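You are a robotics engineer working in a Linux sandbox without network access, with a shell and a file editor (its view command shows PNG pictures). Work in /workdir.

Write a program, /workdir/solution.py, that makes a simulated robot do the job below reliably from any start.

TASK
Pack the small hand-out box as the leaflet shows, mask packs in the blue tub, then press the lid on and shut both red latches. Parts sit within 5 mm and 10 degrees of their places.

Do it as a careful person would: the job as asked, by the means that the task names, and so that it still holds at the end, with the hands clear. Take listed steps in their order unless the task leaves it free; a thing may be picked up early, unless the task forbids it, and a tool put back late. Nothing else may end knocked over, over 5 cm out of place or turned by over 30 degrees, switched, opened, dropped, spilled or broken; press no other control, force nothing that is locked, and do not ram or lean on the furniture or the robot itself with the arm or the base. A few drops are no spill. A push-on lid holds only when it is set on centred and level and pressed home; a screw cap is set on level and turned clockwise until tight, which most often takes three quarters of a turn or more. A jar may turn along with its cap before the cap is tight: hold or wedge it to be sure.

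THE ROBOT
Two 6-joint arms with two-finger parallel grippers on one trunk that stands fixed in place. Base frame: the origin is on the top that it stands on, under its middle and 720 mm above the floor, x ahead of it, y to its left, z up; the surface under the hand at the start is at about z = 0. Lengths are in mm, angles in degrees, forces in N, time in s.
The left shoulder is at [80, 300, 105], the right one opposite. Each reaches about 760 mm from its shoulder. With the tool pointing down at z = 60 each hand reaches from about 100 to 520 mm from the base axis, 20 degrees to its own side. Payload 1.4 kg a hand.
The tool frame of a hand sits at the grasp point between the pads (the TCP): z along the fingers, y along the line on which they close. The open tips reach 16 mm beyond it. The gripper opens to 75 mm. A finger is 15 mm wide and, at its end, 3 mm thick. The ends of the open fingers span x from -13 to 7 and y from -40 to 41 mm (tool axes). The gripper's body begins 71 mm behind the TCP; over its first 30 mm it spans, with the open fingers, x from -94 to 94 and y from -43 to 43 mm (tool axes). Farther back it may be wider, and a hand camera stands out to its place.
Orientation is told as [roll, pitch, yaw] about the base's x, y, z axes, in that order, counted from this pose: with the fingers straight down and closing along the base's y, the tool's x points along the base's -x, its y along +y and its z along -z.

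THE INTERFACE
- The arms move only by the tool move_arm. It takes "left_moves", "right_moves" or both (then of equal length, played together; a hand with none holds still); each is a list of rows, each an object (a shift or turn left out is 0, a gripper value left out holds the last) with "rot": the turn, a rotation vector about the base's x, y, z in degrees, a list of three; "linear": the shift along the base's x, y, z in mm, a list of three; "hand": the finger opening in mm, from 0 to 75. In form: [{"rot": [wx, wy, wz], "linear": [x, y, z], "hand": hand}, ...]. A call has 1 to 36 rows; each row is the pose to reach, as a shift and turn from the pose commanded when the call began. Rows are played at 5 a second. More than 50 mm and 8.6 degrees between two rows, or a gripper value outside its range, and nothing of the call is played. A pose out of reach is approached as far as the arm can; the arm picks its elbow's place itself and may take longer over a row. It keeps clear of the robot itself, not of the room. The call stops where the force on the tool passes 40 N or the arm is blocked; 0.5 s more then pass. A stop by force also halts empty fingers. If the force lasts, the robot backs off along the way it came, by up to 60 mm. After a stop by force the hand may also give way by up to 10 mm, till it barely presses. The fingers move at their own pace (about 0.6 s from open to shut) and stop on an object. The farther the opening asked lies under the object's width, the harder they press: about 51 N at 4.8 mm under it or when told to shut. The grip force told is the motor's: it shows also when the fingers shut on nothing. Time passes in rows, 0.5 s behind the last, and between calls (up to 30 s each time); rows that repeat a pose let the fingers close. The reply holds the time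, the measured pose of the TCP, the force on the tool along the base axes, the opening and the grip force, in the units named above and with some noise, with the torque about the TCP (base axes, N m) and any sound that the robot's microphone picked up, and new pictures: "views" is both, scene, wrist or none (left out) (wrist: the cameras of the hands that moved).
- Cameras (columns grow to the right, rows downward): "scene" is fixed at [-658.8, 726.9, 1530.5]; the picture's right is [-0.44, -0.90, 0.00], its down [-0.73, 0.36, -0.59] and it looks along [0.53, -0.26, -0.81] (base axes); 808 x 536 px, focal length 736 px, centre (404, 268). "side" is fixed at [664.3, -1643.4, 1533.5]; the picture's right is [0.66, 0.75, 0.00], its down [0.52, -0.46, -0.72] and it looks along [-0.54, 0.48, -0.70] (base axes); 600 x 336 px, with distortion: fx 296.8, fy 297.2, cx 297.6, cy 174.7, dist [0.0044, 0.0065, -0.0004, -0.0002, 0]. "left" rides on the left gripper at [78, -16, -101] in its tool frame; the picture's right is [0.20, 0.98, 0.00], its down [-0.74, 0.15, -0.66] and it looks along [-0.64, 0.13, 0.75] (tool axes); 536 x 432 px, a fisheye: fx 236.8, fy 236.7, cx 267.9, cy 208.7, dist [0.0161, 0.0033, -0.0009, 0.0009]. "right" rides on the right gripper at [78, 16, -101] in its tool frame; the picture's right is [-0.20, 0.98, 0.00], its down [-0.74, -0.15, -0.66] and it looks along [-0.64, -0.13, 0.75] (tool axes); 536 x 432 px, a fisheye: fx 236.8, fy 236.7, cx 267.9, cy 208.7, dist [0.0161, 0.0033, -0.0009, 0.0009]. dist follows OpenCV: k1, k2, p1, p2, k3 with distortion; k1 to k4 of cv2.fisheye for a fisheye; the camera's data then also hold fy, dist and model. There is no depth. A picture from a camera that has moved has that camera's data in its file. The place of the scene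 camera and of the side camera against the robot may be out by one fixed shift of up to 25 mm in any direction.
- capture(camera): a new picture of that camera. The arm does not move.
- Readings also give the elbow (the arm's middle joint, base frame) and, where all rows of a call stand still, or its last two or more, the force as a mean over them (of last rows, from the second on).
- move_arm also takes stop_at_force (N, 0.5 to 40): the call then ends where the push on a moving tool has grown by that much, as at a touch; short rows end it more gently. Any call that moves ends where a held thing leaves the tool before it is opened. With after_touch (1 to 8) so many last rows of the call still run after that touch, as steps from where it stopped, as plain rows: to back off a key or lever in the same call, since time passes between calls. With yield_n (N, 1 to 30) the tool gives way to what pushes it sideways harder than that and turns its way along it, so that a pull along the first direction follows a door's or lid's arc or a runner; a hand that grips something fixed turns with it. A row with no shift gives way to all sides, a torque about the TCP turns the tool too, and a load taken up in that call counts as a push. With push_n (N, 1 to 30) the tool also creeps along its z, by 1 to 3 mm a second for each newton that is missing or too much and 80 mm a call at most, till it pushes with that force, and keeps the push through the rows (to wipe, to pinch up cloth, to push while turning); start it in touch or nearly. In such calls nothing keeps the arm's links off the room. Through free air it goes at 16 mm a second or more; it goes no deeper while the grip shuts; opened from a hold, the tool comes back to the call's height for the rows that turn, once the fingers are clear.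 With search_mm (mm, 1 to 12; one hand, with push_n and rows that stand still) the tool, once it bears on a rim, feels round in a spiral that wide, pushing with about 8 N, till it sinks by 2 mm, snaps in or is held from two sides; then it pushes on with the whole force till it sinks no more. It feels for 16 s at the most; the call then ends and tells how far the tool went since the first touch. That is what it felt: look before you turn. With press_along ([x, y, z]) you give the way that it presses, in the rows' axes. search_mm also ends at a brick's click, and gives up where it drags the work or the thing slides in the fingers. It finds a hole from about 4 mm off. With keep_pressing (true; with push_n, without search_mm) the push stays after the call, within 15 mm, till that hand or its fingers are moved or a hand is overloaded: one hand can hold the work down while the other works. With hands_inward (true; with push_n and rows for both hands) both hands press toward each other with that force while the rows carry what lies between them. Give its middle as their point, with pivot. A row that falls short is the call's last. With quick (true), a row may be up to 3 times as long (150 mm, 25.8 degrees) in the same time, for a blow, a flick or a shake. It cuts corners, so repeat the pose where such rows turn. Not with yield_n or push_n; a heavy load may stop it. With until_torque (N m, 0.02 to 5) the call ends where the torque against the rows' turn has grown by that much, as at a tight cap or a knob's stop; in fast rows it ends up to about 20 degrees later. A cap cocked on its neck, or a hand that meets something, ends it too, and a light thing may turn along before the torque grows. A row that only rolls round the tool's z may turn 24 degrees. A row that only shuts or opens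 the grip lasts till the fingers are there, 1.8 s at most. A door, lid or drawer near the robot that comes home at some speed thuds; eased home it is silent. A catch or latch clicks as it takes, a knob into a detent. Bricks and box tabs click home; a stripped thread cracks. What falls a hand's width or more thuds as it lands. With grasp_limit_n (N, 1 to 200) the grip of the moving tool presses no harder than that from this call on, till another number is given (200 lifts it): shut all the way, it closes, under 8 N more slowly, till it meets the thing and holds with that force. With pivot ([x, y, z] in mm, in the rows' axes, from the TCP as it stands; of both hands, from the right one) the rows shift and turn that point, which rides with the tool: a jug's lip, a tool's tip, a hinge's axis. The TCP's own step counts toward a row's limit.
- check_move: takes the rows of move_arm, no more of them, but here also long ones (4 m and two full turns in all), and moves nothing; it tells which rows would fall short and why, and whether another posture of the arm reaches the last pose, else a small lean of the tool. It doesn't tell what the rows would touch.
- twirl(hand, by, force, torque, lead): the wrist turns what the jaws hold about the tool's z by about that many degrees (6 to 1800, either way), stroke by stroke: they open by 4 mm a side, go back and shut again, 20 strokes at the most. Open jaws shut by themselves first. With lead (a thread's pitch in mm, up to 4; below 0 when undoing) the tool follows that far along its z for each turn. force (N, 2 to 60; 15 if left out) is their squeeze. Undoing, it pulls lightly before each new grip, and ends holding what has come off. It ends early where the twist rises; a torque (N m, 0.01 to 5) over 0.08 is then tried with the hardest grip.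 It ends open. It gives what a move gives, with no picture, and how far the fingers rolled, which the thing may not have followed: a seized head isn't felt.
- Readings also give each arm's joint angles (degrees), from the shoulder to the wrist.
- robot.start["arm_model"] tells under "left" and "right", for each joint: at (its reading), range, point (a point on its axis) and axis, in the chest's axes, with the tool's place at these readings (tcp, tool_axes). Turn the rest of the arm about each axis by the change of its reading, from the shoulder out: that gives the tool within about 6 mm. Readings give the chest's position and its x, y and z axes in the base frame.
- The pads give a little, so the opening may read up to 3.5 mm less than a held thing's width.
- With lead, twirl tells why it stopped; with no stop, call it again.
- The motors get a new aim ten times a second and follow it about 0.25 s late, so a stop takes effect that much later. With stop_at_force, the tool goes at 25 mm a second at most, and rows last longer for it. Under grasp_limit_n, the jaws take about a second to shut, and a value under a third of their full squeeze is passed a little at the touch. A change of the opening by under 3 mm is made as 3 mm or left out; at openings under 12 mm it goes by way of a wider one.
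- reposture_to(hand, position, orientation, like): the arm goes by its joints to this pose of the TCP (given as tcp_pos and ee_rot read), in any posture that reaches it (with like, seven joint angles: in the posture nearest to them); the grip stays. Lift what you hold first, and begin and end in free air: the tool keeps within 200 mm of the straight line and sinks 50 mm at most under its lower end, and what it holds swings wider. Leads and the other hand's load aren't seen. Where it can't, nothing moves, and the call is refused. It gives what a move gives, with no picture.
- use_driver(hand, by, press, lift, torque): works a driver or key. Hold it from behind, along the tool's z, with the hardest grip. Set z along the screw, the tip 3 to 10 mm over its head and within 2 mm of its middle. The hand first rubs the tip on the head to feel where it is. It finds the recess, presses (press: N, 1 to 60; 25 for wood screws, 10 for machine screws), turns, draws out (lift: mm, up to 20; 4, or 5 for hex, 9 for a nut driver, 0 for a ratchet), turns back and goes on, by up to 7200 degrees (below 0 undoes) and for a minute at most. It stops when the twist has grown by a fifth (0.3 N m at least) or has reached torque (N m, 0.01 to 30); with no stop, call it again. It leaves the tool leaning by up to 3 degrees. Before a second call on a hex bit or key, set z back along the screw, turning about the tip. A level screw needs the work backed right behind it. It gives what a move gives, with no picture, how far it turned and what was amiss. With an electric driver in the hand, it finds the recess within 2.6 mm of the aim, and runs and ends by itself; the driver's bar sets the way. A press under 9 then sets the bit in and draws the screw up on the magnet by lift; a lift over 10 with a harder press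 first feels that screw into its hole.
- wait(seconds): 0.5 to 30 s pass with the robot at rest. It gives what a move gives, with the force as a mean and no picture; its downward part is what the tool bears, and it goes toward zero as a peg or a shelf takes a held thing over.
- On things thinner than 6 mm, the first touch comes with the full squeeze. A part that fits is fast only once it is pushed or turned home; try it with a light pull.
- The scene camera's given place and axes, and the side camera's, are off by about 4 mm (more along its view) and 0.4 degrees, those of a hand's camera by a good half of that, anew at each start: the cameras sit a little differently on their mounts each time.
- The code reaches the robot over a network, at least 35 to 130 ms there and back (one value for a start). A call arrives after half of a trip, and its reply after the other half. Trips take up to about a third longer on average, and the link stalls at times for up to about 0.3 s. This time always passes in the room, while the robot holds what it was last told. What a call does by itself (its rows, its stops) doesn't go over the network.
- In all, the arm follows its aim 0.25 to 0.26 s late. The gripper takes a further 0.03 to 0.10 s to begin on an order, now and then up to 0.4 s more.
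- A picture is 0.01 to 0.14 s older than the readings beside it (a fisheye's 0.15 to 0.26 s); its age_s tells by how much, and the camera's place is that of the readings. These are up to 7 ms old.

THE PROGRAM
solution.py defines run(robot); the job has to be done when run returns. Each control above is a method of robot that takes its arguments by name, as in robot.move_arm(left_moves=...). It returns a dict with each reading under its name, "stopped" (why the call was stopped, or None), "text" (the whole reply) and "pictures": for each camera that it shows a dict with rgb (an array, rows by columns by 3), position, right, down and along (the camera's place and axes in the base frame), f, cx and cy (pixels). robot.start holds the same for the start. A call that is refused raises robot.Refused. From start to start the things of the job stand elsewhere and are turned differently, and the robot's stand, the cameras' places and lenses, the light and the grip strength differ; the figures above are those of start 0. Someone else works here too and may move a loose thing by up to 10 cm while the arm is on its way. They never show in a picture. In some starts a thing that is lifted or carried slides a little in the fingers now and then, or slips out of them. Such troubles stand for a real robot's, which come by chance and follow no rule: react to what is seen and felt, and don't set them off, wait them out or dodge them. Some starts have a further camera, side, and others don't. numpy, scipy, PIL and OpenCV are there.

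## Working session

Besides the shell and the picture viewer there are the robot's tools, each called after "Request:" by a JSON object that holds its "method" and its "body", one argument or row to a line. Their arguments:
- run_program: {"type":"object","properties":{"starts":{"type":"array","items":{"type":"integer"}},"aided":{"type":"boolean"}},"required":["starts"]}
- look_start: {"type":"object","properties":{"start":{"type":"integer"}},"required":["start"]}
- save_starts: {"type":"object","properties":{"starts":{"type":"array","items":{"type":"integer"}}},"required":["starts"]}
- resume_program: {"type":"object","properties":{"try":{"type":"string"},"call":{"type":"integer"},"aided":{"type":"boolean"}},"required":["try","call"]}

Start 0 reads:
t: 0.0
left_tcp_pos: [399.2, 296.5, 129.8]
left_ee_rot: [-0.5, -0.4, 0.5]
left_ft_force: [-0.4, -1.0, -0.2]
left_torque: [-0.02, -0.04, 0.0]
left_width: 75.1
left_gripper_force: 0.0
left_joint angles: [0.3, 24.8, 0.0, 73.2, 81.7, 89.5, 0.7]
left_elbow: [190.9, 298.9, 344.9]
right_tcp_pos: [399.6, -296.5, 129.6]
right_ee_rot: [0.5, -0.5, -0.5]
right_ft_force: [-1.4, -0.7, -0.6]
right_torque: [0.0, -0.03, 0.04]
right_width: 75.1
right_gripper_force: 0.0
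right_joint angles: [0.2, 24.8, 0.0, 73.2, 81.6, 89.5, 0.7]
right_elbow: [191.2, -299.0, 345.2]
chest position: [-0.0, -0.0, 105.1]
chest axes: [[1.0, 0.0, 0.0], [0.0, 1.0, 0.0], [0.0, 0.0, 1.0]]
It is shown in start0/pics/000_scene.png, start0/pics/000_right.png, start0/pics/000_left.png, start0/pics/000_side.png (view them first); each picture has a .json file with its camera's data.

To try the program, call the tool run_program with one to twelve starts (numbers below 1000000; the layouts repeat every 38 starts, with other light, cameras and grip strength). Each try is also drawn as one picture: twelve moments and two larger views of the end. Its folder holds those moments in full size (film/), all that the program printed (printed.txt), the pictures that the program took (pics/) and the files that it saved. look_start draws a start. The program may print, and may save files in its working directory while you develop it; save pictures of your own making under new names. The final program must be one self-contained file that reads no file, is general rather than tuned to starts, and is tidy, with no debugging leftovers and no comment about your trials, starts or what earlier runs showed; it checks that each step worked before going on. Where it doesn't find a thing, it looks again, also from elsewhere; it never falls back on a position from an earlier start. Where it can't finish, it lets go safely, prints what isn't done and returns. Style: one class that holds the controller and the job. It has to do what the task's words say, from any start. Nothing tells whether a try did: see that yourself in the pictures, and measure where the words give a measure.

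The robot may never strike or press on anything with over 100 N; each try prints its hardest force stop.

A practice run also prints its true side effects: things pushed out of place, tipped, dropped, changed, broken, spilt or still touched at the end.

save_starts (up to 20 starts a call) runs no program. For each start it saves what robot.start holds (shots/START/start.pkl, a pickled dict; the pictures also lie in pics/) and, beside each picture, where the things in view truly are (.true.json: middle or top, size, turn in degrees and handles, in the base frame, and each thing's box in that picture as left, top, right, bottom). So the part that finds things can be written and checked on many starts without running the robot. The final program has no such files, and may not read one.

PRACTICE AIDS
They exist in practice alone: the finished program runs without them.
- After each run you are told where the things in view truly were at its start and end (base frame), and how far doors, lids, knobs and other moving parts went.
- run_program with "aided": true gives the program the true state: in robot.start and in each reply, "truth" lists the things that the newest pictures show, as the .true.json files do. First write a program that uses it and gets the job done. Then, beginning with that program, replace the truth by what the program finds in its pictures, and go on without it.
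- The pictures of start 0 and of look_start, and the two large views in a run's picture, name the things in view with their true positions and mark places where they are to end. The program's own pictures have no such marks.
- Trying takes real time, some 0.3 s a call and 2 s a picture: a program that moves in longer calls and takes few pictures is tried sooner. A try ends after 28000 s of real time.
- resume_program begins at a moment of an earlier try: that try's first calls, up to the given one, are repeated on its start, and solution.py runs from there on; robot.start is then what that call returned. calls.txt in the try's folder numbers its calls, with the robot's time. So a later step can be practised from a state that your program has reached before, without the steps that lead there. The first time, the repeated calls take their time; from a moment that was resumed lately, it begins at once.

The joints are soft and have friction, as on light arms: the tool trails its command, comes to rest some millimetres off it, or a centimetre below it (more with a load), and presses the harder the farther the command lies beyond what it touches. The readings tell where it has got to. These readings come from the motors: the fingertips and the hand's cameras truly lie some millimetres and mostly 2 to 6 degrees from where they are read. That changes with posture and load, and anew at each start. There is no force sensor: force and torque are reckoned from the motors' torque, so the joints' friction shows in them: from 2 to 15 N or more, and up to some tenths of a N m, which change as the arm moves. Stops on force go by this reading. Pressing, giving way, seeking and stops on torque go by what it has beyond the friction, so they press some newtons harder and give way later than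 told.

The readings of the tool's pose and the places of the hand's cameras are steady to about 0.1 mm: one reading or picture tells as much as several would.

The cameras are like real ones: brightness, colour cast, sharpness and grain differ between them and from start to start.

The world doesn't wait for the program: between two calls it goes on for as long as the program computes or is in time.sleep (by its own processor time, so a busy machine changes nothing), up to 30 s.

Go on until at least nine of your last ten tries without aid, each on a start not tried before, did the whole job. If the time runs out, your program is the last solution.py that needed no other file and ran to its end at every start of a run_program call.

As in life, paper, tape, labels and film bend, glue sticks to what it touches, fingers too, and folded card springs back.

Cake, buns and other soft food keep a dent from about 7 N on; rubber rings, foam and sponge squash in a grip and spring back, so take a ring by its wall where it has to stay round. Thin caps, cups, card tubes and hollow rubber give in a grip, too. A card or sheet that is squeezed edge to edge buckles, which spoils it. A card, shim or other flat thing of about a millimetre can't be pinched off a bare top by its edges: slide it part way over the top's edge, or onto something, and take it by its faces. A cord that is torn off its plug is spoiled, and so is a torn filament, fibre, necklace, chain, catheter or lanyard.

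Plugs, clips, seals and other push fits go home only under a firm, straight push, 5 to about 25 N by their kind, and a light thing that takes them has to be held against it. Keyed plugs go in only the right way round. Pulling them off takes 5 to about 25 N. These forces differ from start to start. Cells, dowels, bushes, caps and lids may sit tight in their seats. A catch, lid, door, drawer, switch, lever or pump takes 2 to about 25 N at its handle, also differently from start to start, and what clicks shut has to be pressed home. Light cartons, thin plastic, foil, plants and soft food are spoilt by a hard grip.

```bash
cd /workdir; ls -laR . | head -60; for f in start0/pics/*.json; do echo $f; cat $f; echo; done; nproc; free -g; python3 -V
```

```text
.:
total 16
drwxr-xr-x  4 agent agent 4096 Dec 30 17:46 .
drwxr-xr-x 22 root  root  4096 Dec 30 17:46 ..
drwxr-xr-x  2 agent agent 4096 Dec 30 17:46 pics
drwxr-xr-x  3 agent agent 4096 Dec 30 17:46 start0

./pics:
total 8
drwxr-xr-x 2 agent agent 4096 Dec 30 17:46 .
drwxr-xr-x 4 agent agent 4096 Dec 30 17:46 ..

./start0:
total 12
drwxr-xr-x 3 agent agent 4096 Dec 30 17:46 .
drwxr-xr-x 4 agent agent 4096 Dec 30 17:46 ..
drwxr-xr-x 2 agent agent 4096 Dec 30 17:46 pics

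./start0/pics:
total 1540
drwxr-xr-x 2 agent agent   4096 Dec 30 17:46 .
drwxr-xr-x 3 agent agent   4096 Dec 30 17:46 ..
-rw-r--r-- 1 agent agent    271 Jan  1  1970 000_left.json
-rw-r--r-- 1 agent agent 279877 Jan  1  1970 000_left.png
-rw-r--r-- 1 agent agent    273 Jan  1  1970 000_right.json
-rw-r--r-- 1 agent agent 314798 Jan  1  1970 000_right.png
-rw-r--r-- 1 agent agent    198 Jan  1  1970 000_scene.json
-rw-r--r-- 1 agent agent 640062 Jan  1  1970 000_scene.png
-rw-r--r-- 1 agent agent    276 Jan  1  1970 000_side.json
-rw-r--r-- 1 agent agent 310797 Jan  1  1970 000_side.png
start0/pics/000_left.json
{"position": [319.8, 280.4, 228.7], "right": [-0.2108, 0.9775, -0.0086], "down": [0.7334, 0.164, 0.6598], "along": [0.6464, 0.1328, -0.7514], "f": 236.8, "cx": 267.9, "cy": 208.7, "fy": 236.7, "dist": [0.0161, 0.0033, -0.0009, 0.0009], "model": "fisheye", "age_s": 0.243}
start0/pics/000_right.json
{"position": [321.1, -280.5, 229.6], "right": [0.2111, 0.9773, 0.0106], "down": [0.7325, -0.1655, 0.6604], "along": [0.6472, -0.1316, -0.7509], "f": 236.8, "cx": 267.9, "cy": 208.7, "fy": 236.7, "dist": [0.0161, 0.0033, -0.0009, 0.0009], "model": "fisheye", "age_s": 0.153}
start0/pics/000_scene.json
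{"position": [-658.8, 726.9, 1530.5], "right": [-0.4429, -0.8966, 0.0], "down": [-0.7264, 0.3588, -0.5861], "along": [0.5255, -0.2596, -0.8102], "f": 736.3, "cx": 404.0, "cy": 268.0, "age_s": 0.027}
start0/pics/000_side.json
{"position": [664.3, -1643.4, 1533.5], "right": [0.6624, 0.7491, 0.0], "down": [0.5218, -0.4614, -0.7175], "along": [-0.5375, 0.4753, -0.6965], "f": 296.8, "cx": 297.6, "cy": 174.7, "fy": 297.2, "dist": [0.0044, 0.0065, -0.0004, -0.0002, 0], "model": "radial", "age_s": 0.038}
2
               total        used        free      shared  buff/cache   available
Mem:               3           0           3           0           0           3
Swap:              0           0           0
Python 3.13.15
```

View /workdir/start0/pics/000_scene.png

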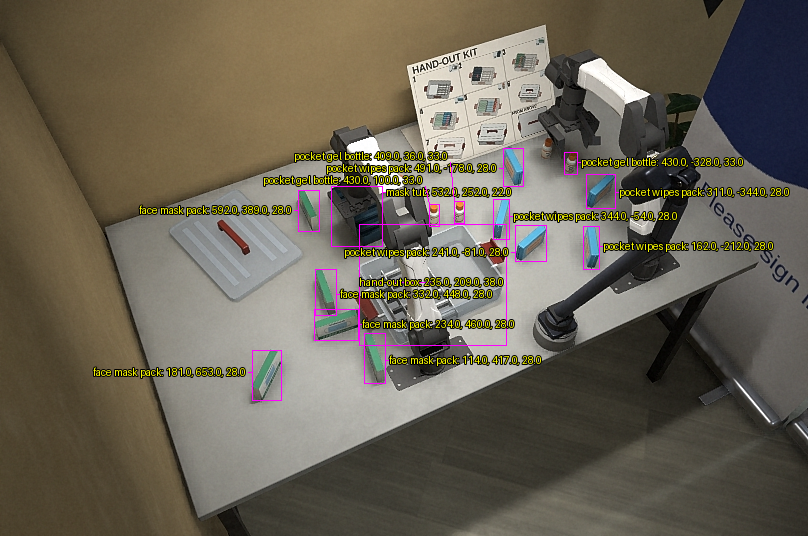

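View /workdir/start0/pics/000_right.png

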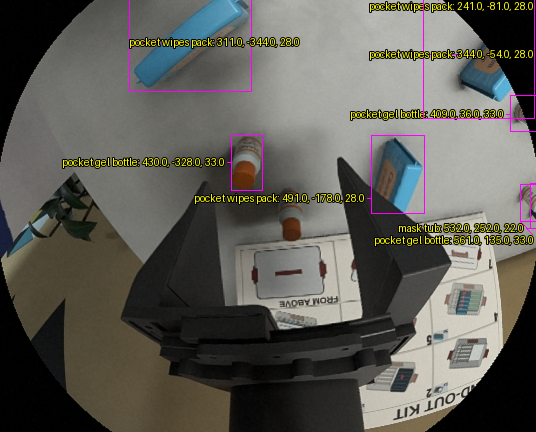

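View /workdir/start0/pics/000_left.png

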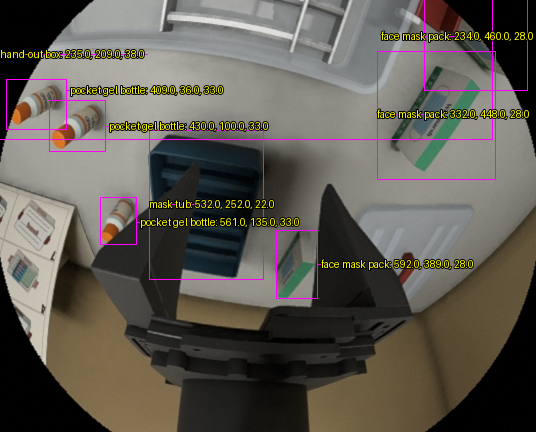

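View /workdir/start0/pics/000_side.png

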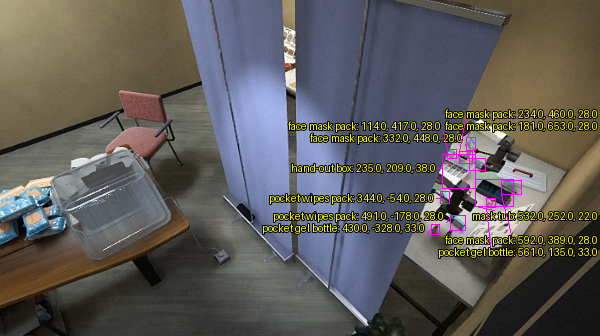

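Request:
{"method": "save_starts", "body": {
  "starts": [0,1,2,3,4,5,6,7,8,9,10,11,12,13,14,15,16,17,18,19]
}}

```text
shots/0: start.pkl, pics/000_scene.true.json, pics/000_right.true.json, pics/000_left.true.json, pics/000_side.true.json
shots/1: start.pkl, pics/000_scene.true.json, pics/000_right.true.json, pics/000_left.true.json, pics/000_side.true.json
shots/2: start.pkl, pics/000_scene.true.json, pics/000_right.true.json, pics/000_left.true.json, pics/000_side.true.json
shots/3: start.pkl, pics/000_scene.true.json, pics/000_right.true.json, pics/000_left.true.json, pics/000_side.true.json
shots/4: start.pkl, pics/000_scene.true.json, pics/000_right.true.json, pics/000_left.true.json, pics/000_side.true.json
shots/5: start.pkl, pics/000_scene.true.json, pics/000_right.true.json, pics/000_left.true.json
shots/6: start.pkl, pics/000_scene.true.json, pics/000_right.true.json, pics/000_left.true.json
shots/7: start.pkl, pics/000_scene.true.json, pics/000_right.true.json, pics/000_left.true.json, pics/000_side.true.json
shots/8: start.pkl, pics/000_scene.true.json, pics/000_right.true.json, pics/000_left.true.json, pics/000_side.true.json
shots/9: start.pkl, pics/000_scene.true.json, pics/000_right.true.json, pics/000_left.true.json, pics/000_side.true.json
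shots/10: start.pkl, pics/000_scene.true.json, pics/000_right.true.json, pics/000_left.true.json, pics/000_side.true.json
shots/11: start.pkl, pics/000_scene.true.json, pics/000_right.true.json, pics/000_left.true.json, pics/000_side.true.json
shots/12: start.pkl, pics/000_scene.true.json, pics/000_right.true.json, pics/000_left.true.json, pics/000_side.true.json
shots/13: start.pkl, pics/000_scene.true.json, pics/000_right.true.json, pics/000_left.true.json, pics/000_side.true.json
shots/14: start.pkl, pics/000_scene.true.json, pics/000_right.true.json, pics/000_left.true.json, pics/000_side.true.json
shots/15: start.pkl, pics/000_scene.true.json, pics/000_right.true.json, pics/000_left.true.json, pics/000_side.true.json
shots/16: start.pkl, pics/000_scene.true.json, pics/000_right.true.json, pics/000_left.true.json, pics/000_side.true.json
shots/17: start.pkl, pics/000_scene.true.json, pics/000_right.true.json, pics/000_left.true.json, pics/000_side.true.json
shots/18: start.pkl, pics/000_scene.true.json, pics/000_right.true.json, pics/000_left.true.json, pics/000_side.true.json
shots/19: start.pkl, pics/000_scene.true.json, pics/000_right.true.json, pics/000_left.true.json
```

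```bash
cd /workdir; ls shots/0 shots/0/pics; cat shots/0/pics/000_scene.true.json; echo; python3 -c "
import pickle
d=pickle.load(open('shots/0/start.pkl','rb'))
for k,v in d.items():
    if k=='pictures':
        for c,p in v.items(): print(c,{kk:(vv if kk!='rgb' else vv.shape) for kk,vv in p.items()})
    else: print(k,repr(v))
"; pip list 2>/dev/null
```

```text
shots/0:
pics
start.pkl

shots/0/pics:
000_left.json
000_left.png
000_left.true.json
000_right.json
000_right.png
000_right.true.json
000_scene.json
000_scene.png
000_scene.true.json
000_side.json
000_side.png
000_side.true.json
{"time_s": 0.0, "things": [{"name": "hand-out box", "centre": [235.0, 209.0, 38.0], "size": [326.0, 215.0, 75.0], "yaw": 91.0, "tilt": 0, "foot_top_z": [0.0, 75.0], "box": [359, 224, 506, 345]}, {"name": "mask tub", "centre": [532.0, 252.0, 22.0], "size": [112.0, 190.0, 44.0], "yaw": 92.0, "tilt": 0, "foot_top_z": [0.0, 44.0], "box": [331, 186, 382, 246]}, {"name": "face mask pack", "centre": [592.0, 389.0, 28.0], "size": [100.0, 18.0, 56.0], "yaw": -2.0, "tilt": 0, "foot_top_z": [0.0, 56.0], "box": [298, 190, 319, 231]}, {"name": "pocket wipes pack", "centre": [162.0, -212.0, 28.0], "size": [100.0, 21.0, 56.0], "yaw": -28.0, "tilt": 0, "foot_top_z": [0.0, 56.0], "box": [583, 226, 599, 269]}, {"name": "pocket gel bottle", "centre": [430.0, -328.0, 33.0], "size": [26.0, 26.0, 66.0], "yaw": 161.0, "tilt": 0, "foot_top_z": [0.0, 66.0], "box": [564, 152, 577, 174]}, {"name": "face mask pack", "centre": [332.0, 448.0, 28.0], "size": [100.0, 18.0, 56.0], "yaw": -6.0, "tilt": 0, "foot_top_z": [0.0, 56.0], "box": [315, 269, 336, 315]}, {"name": "pocket wipes pack", "centre": [241.0, -81.0, 28.0], "size": [100.0, 21.0, 56.0], "yaw": -72.0, "tilt": 0, "foot_top_z": [0.0, 56.0], "box": [515, 225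, 546, 261]}, {"name": "pocket gel bottle", "centre": [430.0, 100.0, 33.0], "size": [26.0, 26.0, 66.0], "yaw": 90.0, "tilt": 0, "foot_top_z": [0.0, 66.0], "box": [429, 204, 439, 226]}, {"name": "face mask pack", "centre": [181.0, 653.0, 28.0], "size": [100.0, 18.0, 56.0], "yaw": -45.0, "tilt": 0, "foot_top_z": [0.0, 56.0], "box": [252, 350, 281, 400]}, {"name": "pocket wipes pack", "centre": [491.0, -178.0, 28.0], "size": [100.0, 21.0, 56.0], "yaw": 170.0, "tilt": 0, "foot_top_z": [0.0, 56.0], "box": [503, 148, 523, 186]}, {"name": "pocket gel bottle", "centre": [409.0, 36.0, 33.0], "size": [26.0, 26.0, 66.0], "yaw": -73.0, "tilt": 0, "foot_top_z": [0.0, 66.0], "box": [454, 201, 464, 223]}, {"name": "face mask pack", "centre": [114.0, 417.0, 28.0], "size": [100.0, 18.0, 56.0], "yaw": -8.0, "tilt": 0, "foot_top_z": [0.0, 56.0], "box": [364, 333, 385, 383]}, {"name": "pocket wipes pack", "centre": [344.0, -54.0, 28.0], "size": [100.0, 21.0, 56.0], "yaw": 138.0, "tilt": 0, "foot_top_z": [0.0, 56.0], "box": [493, 199, 509, 239]}, {"name": "pocket gel bottle", "centre": [561.0, 135.0, 33.0], "size": [26.0, 26.0, 66.0], "yaw": -133.0, "tilt": 0, "foot_top_z": [0.0, 66.0]}, {"name": "face mask pack", "centre": [234.0, 460.0, 28.0], "size": [100.0, 18.0, 56.0], "yaw": 85.0, "tilt": 0, "foot_top_z": [0.0, 56.0], "box": [314, 309, 358, 340]}, {"name": "pocket wipes pack", "centre": [311.0, -344.0, 28.0], "size": [100.0, 21.0, 56.0], "yaw": -70.0, "tilt": 0, "foot_top_z": [0.0, 56.0], "box": [586, 174, 615, 208]}]}
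stopped None
text 't: 0.0\nleft_tcp_pos: [399.2, 296.5, 129.8]\nleft_ee_rot: [-0.5, -0.4, 0.5]\nleft_ft_force: [-0.4, -1.0, -0.2]\nleft_torque: [-0.02, -0.04, 0.0]\nleft_width: 75.1\nleft_gripper_force: 0.0\nleft_joint angles: [0.3, 24.8, 0.0, 73.2, 81.7, 89.5, 0.7]\nleft_elbow: [190.9, 298.9, 344.9]\nright_tcp_pos: [399.6, -296.5, 129.6]\nright_ee_rot: [0.5, -0.5, -0.5]\nright_ft_force: [-1.4, -0.7, -0.6]\nright_torque: [0.0, -0.03, 0.04]\nright_width: 75.1\nright_gripper_force: 0.0\nright_joint angles: [0.2, 24.8, 0.0, 73.2, 81.6, 89.5, 0.7]\nright_elbow: [191.2, -299.0, 345.2]\nchest position: [-0.0, -0.0, 105.1]\nchest axes: [[1.0, 0.0, 0.0], [0.0, 1.0, 0.0], [0.0, 0.0, 1.0]]'
t 0.0
left_tcp_pos [399.2, 296.5, 129.8]
left_ee_rot [-0.5, -0.4, 0.5]
left_ft_force [-0.4, -1.0, -0.2]
left_torque [-0.02, -0.04, 0.0]
left_width 75.1
left_gripper_force 0.0
left_joint angles [0.3, 24.8, 0.0, 73.2, 81.7, 89.5, 0.7]
left_elbow [190.9, 298.9, 344.9]
right_tcp_pos [399.6, -296.5, 129.6]
right_ee_rot [0.5, -0.5, -0.5]
right_ft_force [-1.4, -0.7, -0.6]
right_torque [0.0, -0.03, 0.04]
right_width 75.1
right_gripper_force 0.0
right_joint angles [0.2, 24.8, 0.0, 73.2, 81.6, 89.5, 0.7]
right_elbow [191.2, -299.0, 345.2]
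chest position [-0.0, -0.0, 105.1]
chest axes [[1.0, 0.0, 0.0], [0.0, 1.0, 0.0], [0.0, 0.0, 1.0]]
scene {'position': array([-658.8,  726.9, 1530.5]), 'right': array([-0.4429, -0.8966,  0.    ]), 'down': array([-0.7264,  0.3588, -0.5861]), 'along': array([ 0.5255, -0.2596, -0.8102]), 'f': 736.3, 'cx': 404.0, 'cy': 268.0, 'age_s': 0.027, 'rgb': (536, 808, 3)}
right {'position': array([ 321.1, -280.5,  229.6]), 'right': array([0.2111, 0.9773, 0.0106]), 'down': array([ 0.7325, -0.1655,  0.6604]), 'along': array([ 0.6472, -0.1316, -0.7509]), 'f': 236.8, 'cx': 267.9, 'cy': 208.7, 'fy': 236.7, 'dist': array([ 0.0161,  0.0033, -0.0009,  0.0009]), 'model': 'fisheye', 'age_s': 0.153, 'rgb': (432, 536, 3)}
left {'position': array([319.8, 280.4, 228.7]), 'right': array([-0.2108,  0.9775, -0.0086]), 'down': array([0.7334, 0.164 , 0.6598]), 'along': array([ 0.6464,  0.1328, -0.7514]), 'f': 236.8, 'cx': 267.9, 'cy': 208.7, 'fy': 236.7, 'dist': array([ 0.0161,  0.0033, -0.0009,  0.0009]), 'model': 'fisheye', 'age_s': 0.243, 'rgb': (432, 536, 3)}
side {'position': array([  664.3, -1643.4,  1533.5]), 'right': array([0.6624, 0.7491, 0.    ]), 'down': array([ 0.5218, -0.4614, -0.7175]), 'along': array([-0.5375,  0.4753, -0.6965]), 'f': 296.8, 'cx': 297.6, 'cy': 174.7, 'fy': 297.2, 'dist': array([ 0.0044,  0.0065, -0.0004, -0.0002,  0.    ]), 'model': 'radial', 'age_s': 0.038, 'rgb': (336, 600, 3)}
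arm_model {'left': {'at': [0.26, 24.77, 0.0, 73.16, 81.68, 89.53, 0.72], 'range': [[-148.0, 173.0], [-88.0, 118.0], [0.0, 0.0], [2.0, 175.0], [-88.0, 88.0], [2.0, 178.0], [-118.0, 118.0]], 'point': [[60.0, 300.0, -40.9], [80.0, 299.9, 0.0], [80.0, 299.9, 0.0], [190.6, 299.4, 239.8], [441.5, 298.3, 265.4], [481.5, 298.1, 191.6], [442.3, 298.0, 156.1]], 'axis': [[0.0, 0.0, -1.0], [0.0045, 1.0, 0.0], [0.0, 0.0, 0.0], [0.0045, 1.0, 0.0], [0.0045, 1.0, 0.0], [1.0, -0.0045, 0.0067], [-0.0067, 0.0082, 0.9999]], 'slides': [False, False, False, False, False, False, False], 'tcp': [399.1, 296.6, 24.8], 'tool_axes': [[-0.9999, -0.0081, -0.0066], [-0.0081, 0.9999, -0.0082], [0.0067, -0.0082, -0.9999]]}, 'right': {'at': [0.24, 24.8, 0.0, 73.17, 81.57, 89.51, 0.72], 'range': [[-148.0, 173.0], [-88.0, 118.0], [0.0, 0.0], [2.0, 175.0], [-88.0, 88.0], [2.0, 178.0], [-118.0, 118.0]], 'point': [[60.0, -300.0, -40.9], [80.0, -299.9, 0.0], [80.0, -299.9, 0.0], [190.7, -299.4, 239.7], [441.7, -298.3, 265.1], [481.8, -298.2, 191.4], [442.6, -298.1, 155.8]], 'axis': [[0.0, 0.0, 1.0], [-0.0043, 1.0, 0.0], [0.0, 0.0, 0.0], [-0.0043, 1.0, 0.0], [-0.0043, 1.0, 0.0], [-1.0, -0.0043, -0.008], [0.0079, 0.0086, -0.9999]], 'slides': [False, False, False, False, False, False, False], 'tcp': [399.6, -296.6, 24.5], 'tool_axes': [[-0.9999, 0.0083, -0.0079], [0.0082, 0.9999, 0.0087], [0.0079, 0.0086, -0.9999]]}}
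```

Request:
{"method": "save_starts", "body": {
  "starts": [20,21,22,23,24,25,26,27,28,29,30,31,32,33,34,35,36,37]
}}

```text
shots/20: start.pkl, pics/000_scene.true.json, pics/000_right.true.json, pics/000_left.true.json, pics/000_side.true.json
shots/21: start.pkl, pics/000_scene.true.json, pics/000_right.true.json, pics/000_left.true.json, pics/000_side.true.json
shots/22: start.pkl, pics/000_scene.true.json, pics/000_right.true.json, pics/000_left.true.json, pics/000_side.true.json
shots/23: start.pkl, pics/000_scene.true.json, pics/000_right.true.json, pics/000_left.true.json
shots/24: start.pkl, pics/000_scene.true.json, pics/000_right.true.json, pics/000_left.true.json, pics/000_side.true.json
shots/25: start.pkl, pics/000_scene.true.json, pics/000_right.true.json, pics/000_left.true.json
shots/26: start.pkl, pics/000_scene.true.json, pics/000_right.true.json, pics/000_left.true.json, pics/000_side.true.json
shots/27: start.pkl, pics/000_scene.true.json, pics/000_right.true.json, pics/000_left.true.json
shots/28: start.pkl, pics/000_scene.true.json, pics/000_right.true.json, pics/000_left.true.json, pics/000_side.true.json
shots/29: start.pkl, pics/000_scene.true.json, pics/000_right.true.json, pics/000_left.true.json, pics/000_side.true.json
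shots/30: start.pkl, pics/000_scene.true.json, pics/000_right.true.json, pics/000_left.true.json, pics/000_side.true.json
shots/31: start.pkl, pics/000_scene.true.json, pics/000_right.true.json, pics/000_left.true.json, pics/000_side.true.json
shots/32: start.pkl, pics/000_scene.true.json, pics/000_right.true.json, pics/000_left.true.json, pics/000_side.true.json
shots/33: start.pkl, pics/000_scene.true.json, pics/000_right.true.json, pics/000_left.true.json, pics/000_side.true.json
shots/34: start.pkl, pics/000_scene.true.json, pics/000_right.true.json, pics/000_left.true.json, pics/000_side.true.json
shots/35: start.pkl, pics/000_scene.true.json, pics/000_right.true.json, pics/000_left.true.json, pics/000_side.true.json
shots/36: start.pkl, pics/000_scene.true.json, pics/000_right.true.json, pics/000_left.true.json, pics/000_side.true.json
shots/37: start.pkl, pics/000_scene.true.json, pics/000_right.true.json, pics/000_left.true.json, pics/000_side.true.json
```

```bash
cd /workdir; mkdir -p v; python3 -c "
import pickle, numpy as np, cv2
ims=[]
for s in range(38):
    d=pickle.load(open(f'shots/{s}/start.pkl','rb'))
    p=d['pictures']['scene']
    print(s,p['rgb'].shape,p['position'],p['along'],p['f'],list(d['pictures']), d['left_tcp_pos'], d['right_tcp_pos'], d['pictures']['left']['rgb'].shape, d['pictures']['left']['f'], p.get('model'))
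for k in range(0,36,6):
    ims=[cv2.resize(pickle.load(open(f'shots/{s}/start.pkl','rb'))['pictures']['scene']['rgb'],(808,536)) for s in range(k,k+6)]
    im=np.vstack([np.hstack(ims[i:i+2]) for i in (0,2,4)])
    cv2.imwrite(f'v/sc{k}.png',im[:,:,::-1])
"; python3 -c "import scipy, cv2, numpy; print(scipy.__version__, cv2.__version__, numpy.__version__)"; python3 -c "import torch"; python3 -c "import sklearn"; python3 -c "import matplotlib"; python3 -c "import numba"; which gcc cc g++
```

```text
0 (536, 808, 3) [-658.8  726.9 1530.5] [ 0.5255 -0.2596 -0.8102] 736.3 ['scene', 'right', 'left', 'side'] [399.2, 296.5, 129.8] [399.6, -296.5, 129.6] (432, 536, 3) 236.8 None
1 (536, 808, 3) [-83.    8.4 603.8] [ 0.4745  0.0517 -0.8787] 353.3 ['scene', 'right', 'left', 'side'] [399.3, 296.2, 130.4] [399.5, -297.1, 130.5] (432, 536, 3) 236.8 None
2 (536, 808, 3) [-73.   -3.6 613.1] [ 0.5729 -0.0241 -0.8193] 355.0 ['scene', 'right', 'left', 'side'] [399.5, 296.7, 133.6] [399.4, -297.3, 130.8] (432, 536, 3) 236.8 None
3 (536, 808, 3) [-68.6 -11.7 618.8] [ 0.6195 -0.0794 -0.781 ] 405.2 ['scene', 'right', 'left', 'side'] [399.2, 296.5, 112.5] [399.8, -297.4, 130.3] (432, 536, 3) 236.8 None
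4 (536, 808, 3) [-80.9   4.2 605.3] [ 0.4939  0.0259 -0.8691] 344.3 ['scene', 'right', 'left', 'side'] [399.4, 296.8, 121.0] [399.7, -296.8, 130.6] (432, 536, 3) 236.8 None
5 (536, 808, 3) [-1525.7   453.    880.9] [ 0.6786 -0.5989 -0.4252] 393.9 ['scene', 'right', 'left'] [399.6, 296.7, 132.5] [157.2, -536.9, 130.6] (432, 536, 3) 236.8 None
6 (536, 808, 3) [-74.7  10.7 611.9] [ 0.5572  0.0699 -0.8274] 323.0 ['scene', 'right', 'left'] [399.9, 296.4, 130.4] [399.2, -296.8, 130.5] (432, 536, 3) 236.8 None
7 (536, 808, 3) [-1002.7   670.4  1440.7] [ 0.6925 -0.2115 -0.6897] 736.3 ['scene', 'right', 'left', 'side'] [262.2, 469.4, 129.7] [398.8, -296.9, 130.6] (432, 536, 3) 236.8 None
8 (536, 808, 3) [-66.   14.8 622.7] [ 0.6485  0.1026 -0.7543] 402.4 ['scene', 'right', 'left', 'side'] [279.5, 449.6, 122.0] [399.1, -296.9, 130.5] (432, 536, 3) 236.8 None
9 (536, 808, 3) [-73.    9.8 613.6] [ 0.5745  0.0647 -0.8159] 305.0 ['scene', 'right', 'left', 'side'] [399.7, 296.7, 133.3] [399.9, -296.6, 133.4] (432, 536, 3) 236.8 None
10 (536, 808, 3) [-364.3  696.6 1582.3] [ 0.4216 -0.2845 -0.861 ] 736.3 ['scene', 'right', 'left', 'side'] [399.3, 296.5, 129.9] [399.2, -297.1, 130.7] (432, 536, 3) 236.8 None
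11 (536, 808, 3) [-1156.3   499.3  1473.4] [ 0.7392 -0.1344 -0.66  ] 736.3 ['scene', 'right', 'left', 'side'] [399.8, 296.5, 130.2] [399.6, -297.1, 130.6] (432, 536, 3) 236.8 None
12 (536, 808, 3) [ 572.   682.6 1356.7] [-0.1547 -0.3482 -0.9246] 579.5 ['scene', 'right', 'left', 'side'] [399.7, 296.5, 130.2] [399.5, -296.8, 130.5] (432, 536, 3) 236.8 None
13 (536, 808, 3) [-535.7  716.4 1567.7] [ 0.4683 -0.3182 -0.8243] 736.3 ['scene', 'right', 'left', 'side'] [399.9, 296.6, 130.1] [399.0, -298.0, 130.8] (432, 536, 3) 236.8 None
14 (536, 808, 3) [-69.9  44.1 630.2] [ 0.6391  0.3133 -0.7024] 301.1 ['scene', 'right', 'left', 'side'] [399.0, 296.3, 119.6] [398.9, -297.0, 130.7] (432, 536, 3) 236.8 None
15 (536, 808, 3) [-1233.4   729.2  1103.5] [ 0.7905 -0.3221 -0.5209] 736.3 ['scene', 'right', 'left', 'side'] [399.5, 296.2, 121.5] [399.4, -296.8, 130.8] (432, 536, 3) 236.8 None
16 (536, 808, 3) [-69.7   8.3 617.1] [ 0.6073  0.0558 -0.7925] 389.3 ['scene', 'right', 'left', 'side'] [399.4, 296.2, 118.2] [399.9, -297.3, 130.5] (432, 536, 3) 236.8 None
17 (536, 808, 3) [-7.010e+01  3.000e-01  6.162e+02] [ 0.6019  0.0023 -0.7985] 357.9 ['scene', 'right', 'left', 'side'] [400.2, 296.3, 130.3] [399.8, -296.8, 130.7] (432, 536, 3) 236.8 None
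18 (536, 808, 3) [-73.1 -20.9 615.6] [ 0.5794 -0.1395 -0.803 ] 306.9 ['scene', 'right', 'left', 'side'] [399.0, 296.7, 130.2] [157.3, -536.6, 130.7] (432, 536, 3) 236.8 None
19 (536, 808, 3) [-78.2   7.3 608. ] [ 0.5209  0.0467 -0.8524] 392.0 ['scene', 'right', 'left'] [399.6, 296.5, 130.0] [399.6, -296.7, 130.6] (432, 536, 3) 236.8 None
20 (536, 808, 3) [-1133.4   671.7  1364.8] [ 0.7425 -0.2377 -0.6263] 736.3 ['scene', 'right', 'left', 'side'] [399.4, 296.8, 130.2] [399.8, -296.8, 130.8] (432, 536, 3) 236.8 None
21 (536, 808, 3) [-624.6  795.4 1535.4] [ 0.5208 -0.3397 -0.7832] 736.3 ['scene', 'right', 'left', 'side'] [399.5, 296.8, 110.5] [399.5, -296.9, 130.8] (432, 536, 3) 236.8 None
22 (536, 808, 3) [-68.6  -0.  618. ] [ 6.172e-01 -1.000e-04 -7.868e-01] 337.5 ['scene', 'right', 'left', 'side'] [399.7, 296.2, 131.2] [399.7, -297.7, 130.7] (432, 536, 3) 236.8 None
23 (536, 808, 3) [-1272.7   632.5  1332.1] [ 0.7781 -0.2127 -0.591 ] 736.3 ['scene', 'right', 'left'] [399.8, 296.6, 132.7] [399.1, -296.6, 130.7] (432, 536, 3) 236.8 None
24 (536, 808, 3) [-74.2   8.1 612.1] [ 0.5608  0.0531 -0.8262] 420.1 ['scene', 'right', 'left', 'side'] [396.9, 296.6, 131.1] [399.5, -297.0, 131.0] (432, 536, 3) 236.8 None
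25 (536, 808, 3) [-1543.8   346.8  1180.3] [ 0.6496 -0.5236 -0.5512] 403.4 ['scene', 'right', 'left'] [399.9, 296.2, 128.7] [399.6, -296.7, 130.7] (432, 536, 3) 236.8 None
26 (536, 808, 3) [-70.9   3.9 615.3] [ 0.5933  0.0259 -0.8046] 370.7 ['scene', 'right', 'left', 'side'] [399.6, 296.6, 114.6] [399.5, -297.7, 130.7] (432, 536, 3) 236.8 None
27 (536, 808, 3) [-1574.5   722.    914.2] [ 0.6939 -0.5794 -0.4274] 394.5 ['scene', 'right', 'left'] [399.4, 296.2, 130.5] [399.4, -296.7, 130.4] (432, 536, 3) 236.8 None
28 (536, 808, 3) [-77.6  21.1 610.9] [ 0.5346  0.1367 -0.834 ] 328.1 ['scene', 'right', 'left', 'side'] [399.9, 295.9, 130.3] [399.2, -296.7, 130.8] (432, 536, 3) 236.8 None
29 (536, 808, 3) [-80.3   8.1 606.2] [ 0.5015  0.0512 -0.8637] 369.0 ['scene', 'right', 'left', 'side'] [399.7, 295.9, 124.7] [399.5, -296.9, 130.4] (432, 536, 3) 236.8 None
30 (536, 808, 3) [-73.2   4.7 612.9] [ 0.5707  0.0309 -0.8206] 355.1 ['scene', 'right', 'left', 'side'] [399.9, 296.5, 130.7] [399.3, -297.2, 130.7] (432, 536, 3) 236.8 None
31 (536, 808, 3) [-71.7  15.  615.7] [ 0.589   0.1005 -0.8018] 308.7 ['scene', 'right', 'left', 'side'] [399.7, 296.0, 122.7] [399.5, -296.7, 130.5] (432, 536, 3) 236.8 None
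32 (536, 808, 3) [-1006.7   731.4  1532.1] [ 0.6616 -0.2623 -0.7025] 736.3 ['scene', 'right', 'left', 'side'] [399.8, 296.5, 130.4] [399.4, -296.8, 130.6] (432, 536, 3) 236.8 None
33 (536, 808, 3) [-542.3  810.6 1576.7] [ 0.4654 -0.3188 -0.8257] 736.3 ['scene', 'right', 'left', 'side'] [399.9, 296.7, 130.2] [399.1, -296.9, 130.8] (432, 536, 3) 236.8 None
34 (536, 808, 3) [-76.1   1.6 609.7] [ 0.5405  0.0101 -0.8413] 360.9 ['scene', 'right', 'left', 'side'] [399.4, 296.5, 129.7] [399.8, -296.9, 130.9] (432, 536, 3) 236.8 None
35 (536, 808, 3) [-77.6  25.6 612.2] [ 0.5393  0.1672 -0.8254] 379.3 ['scene', 'right', 'left', 'side'] [398.8, 296.4, 130.4] [400.0, -296.7, 130.6] (432, 536, 3) 236.8 None
36 (536, 808, 3) [-7.450e+01  1.000e-01  6.114e+02] [ 5.568e-01  2.000e-04 -8.306e-01] 382.1 ['scene', 'right', 'left', 'side'] [399.2, 296.5, 130.1] [399.9, -296.7, 130.5] (432, 536, 3) 236.8 None
37 (536, 808, 3) [-83.    0.8 603.4] [ 0.4732  0.0049 -0.8809] 324.7 ['scene', 'right', 'left', 'side'] [399.7, 296.4, 132.5] [399.6, -296.8, 130.4] (432, 536, 3) 236.8 None
1.16.1 4.12.0 2.3.5Traceback (most recent call last):
  File "<string>", line 1, in <module>
    import torch
ModuleNotFoundError: No module named 'torch'
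Traceback (most recent call last):
  File "<string>", line 1, in <module>
    import sklearn
ModuleNotFoundError: No module named 'sklearn'
Traceback (most recent call last):
  File "<string>", line 1, in <module>
    import matplotlib
ModuleNotFoundError: No module named 'matplotlib'
Traceback (most recent call last):
  File "<string>", line 1, in <module>
    import numba
ModuleNotFoundError: No module named 'numba'
which: no gcc in (/usr/local/sbin:/usr/local/bin:/usr/sbin:/usr/bin:/sbin:/bin)
which: no cc in (/usr/local/sbin:/usr/local/bin:/usr/sbin:/usr/bin:/sbin:/bin)
which: no g++ in (/usr/local/sbin:/usr/local/bin:/usr/sbin:/usr/bin:/sbin:/bin)
```

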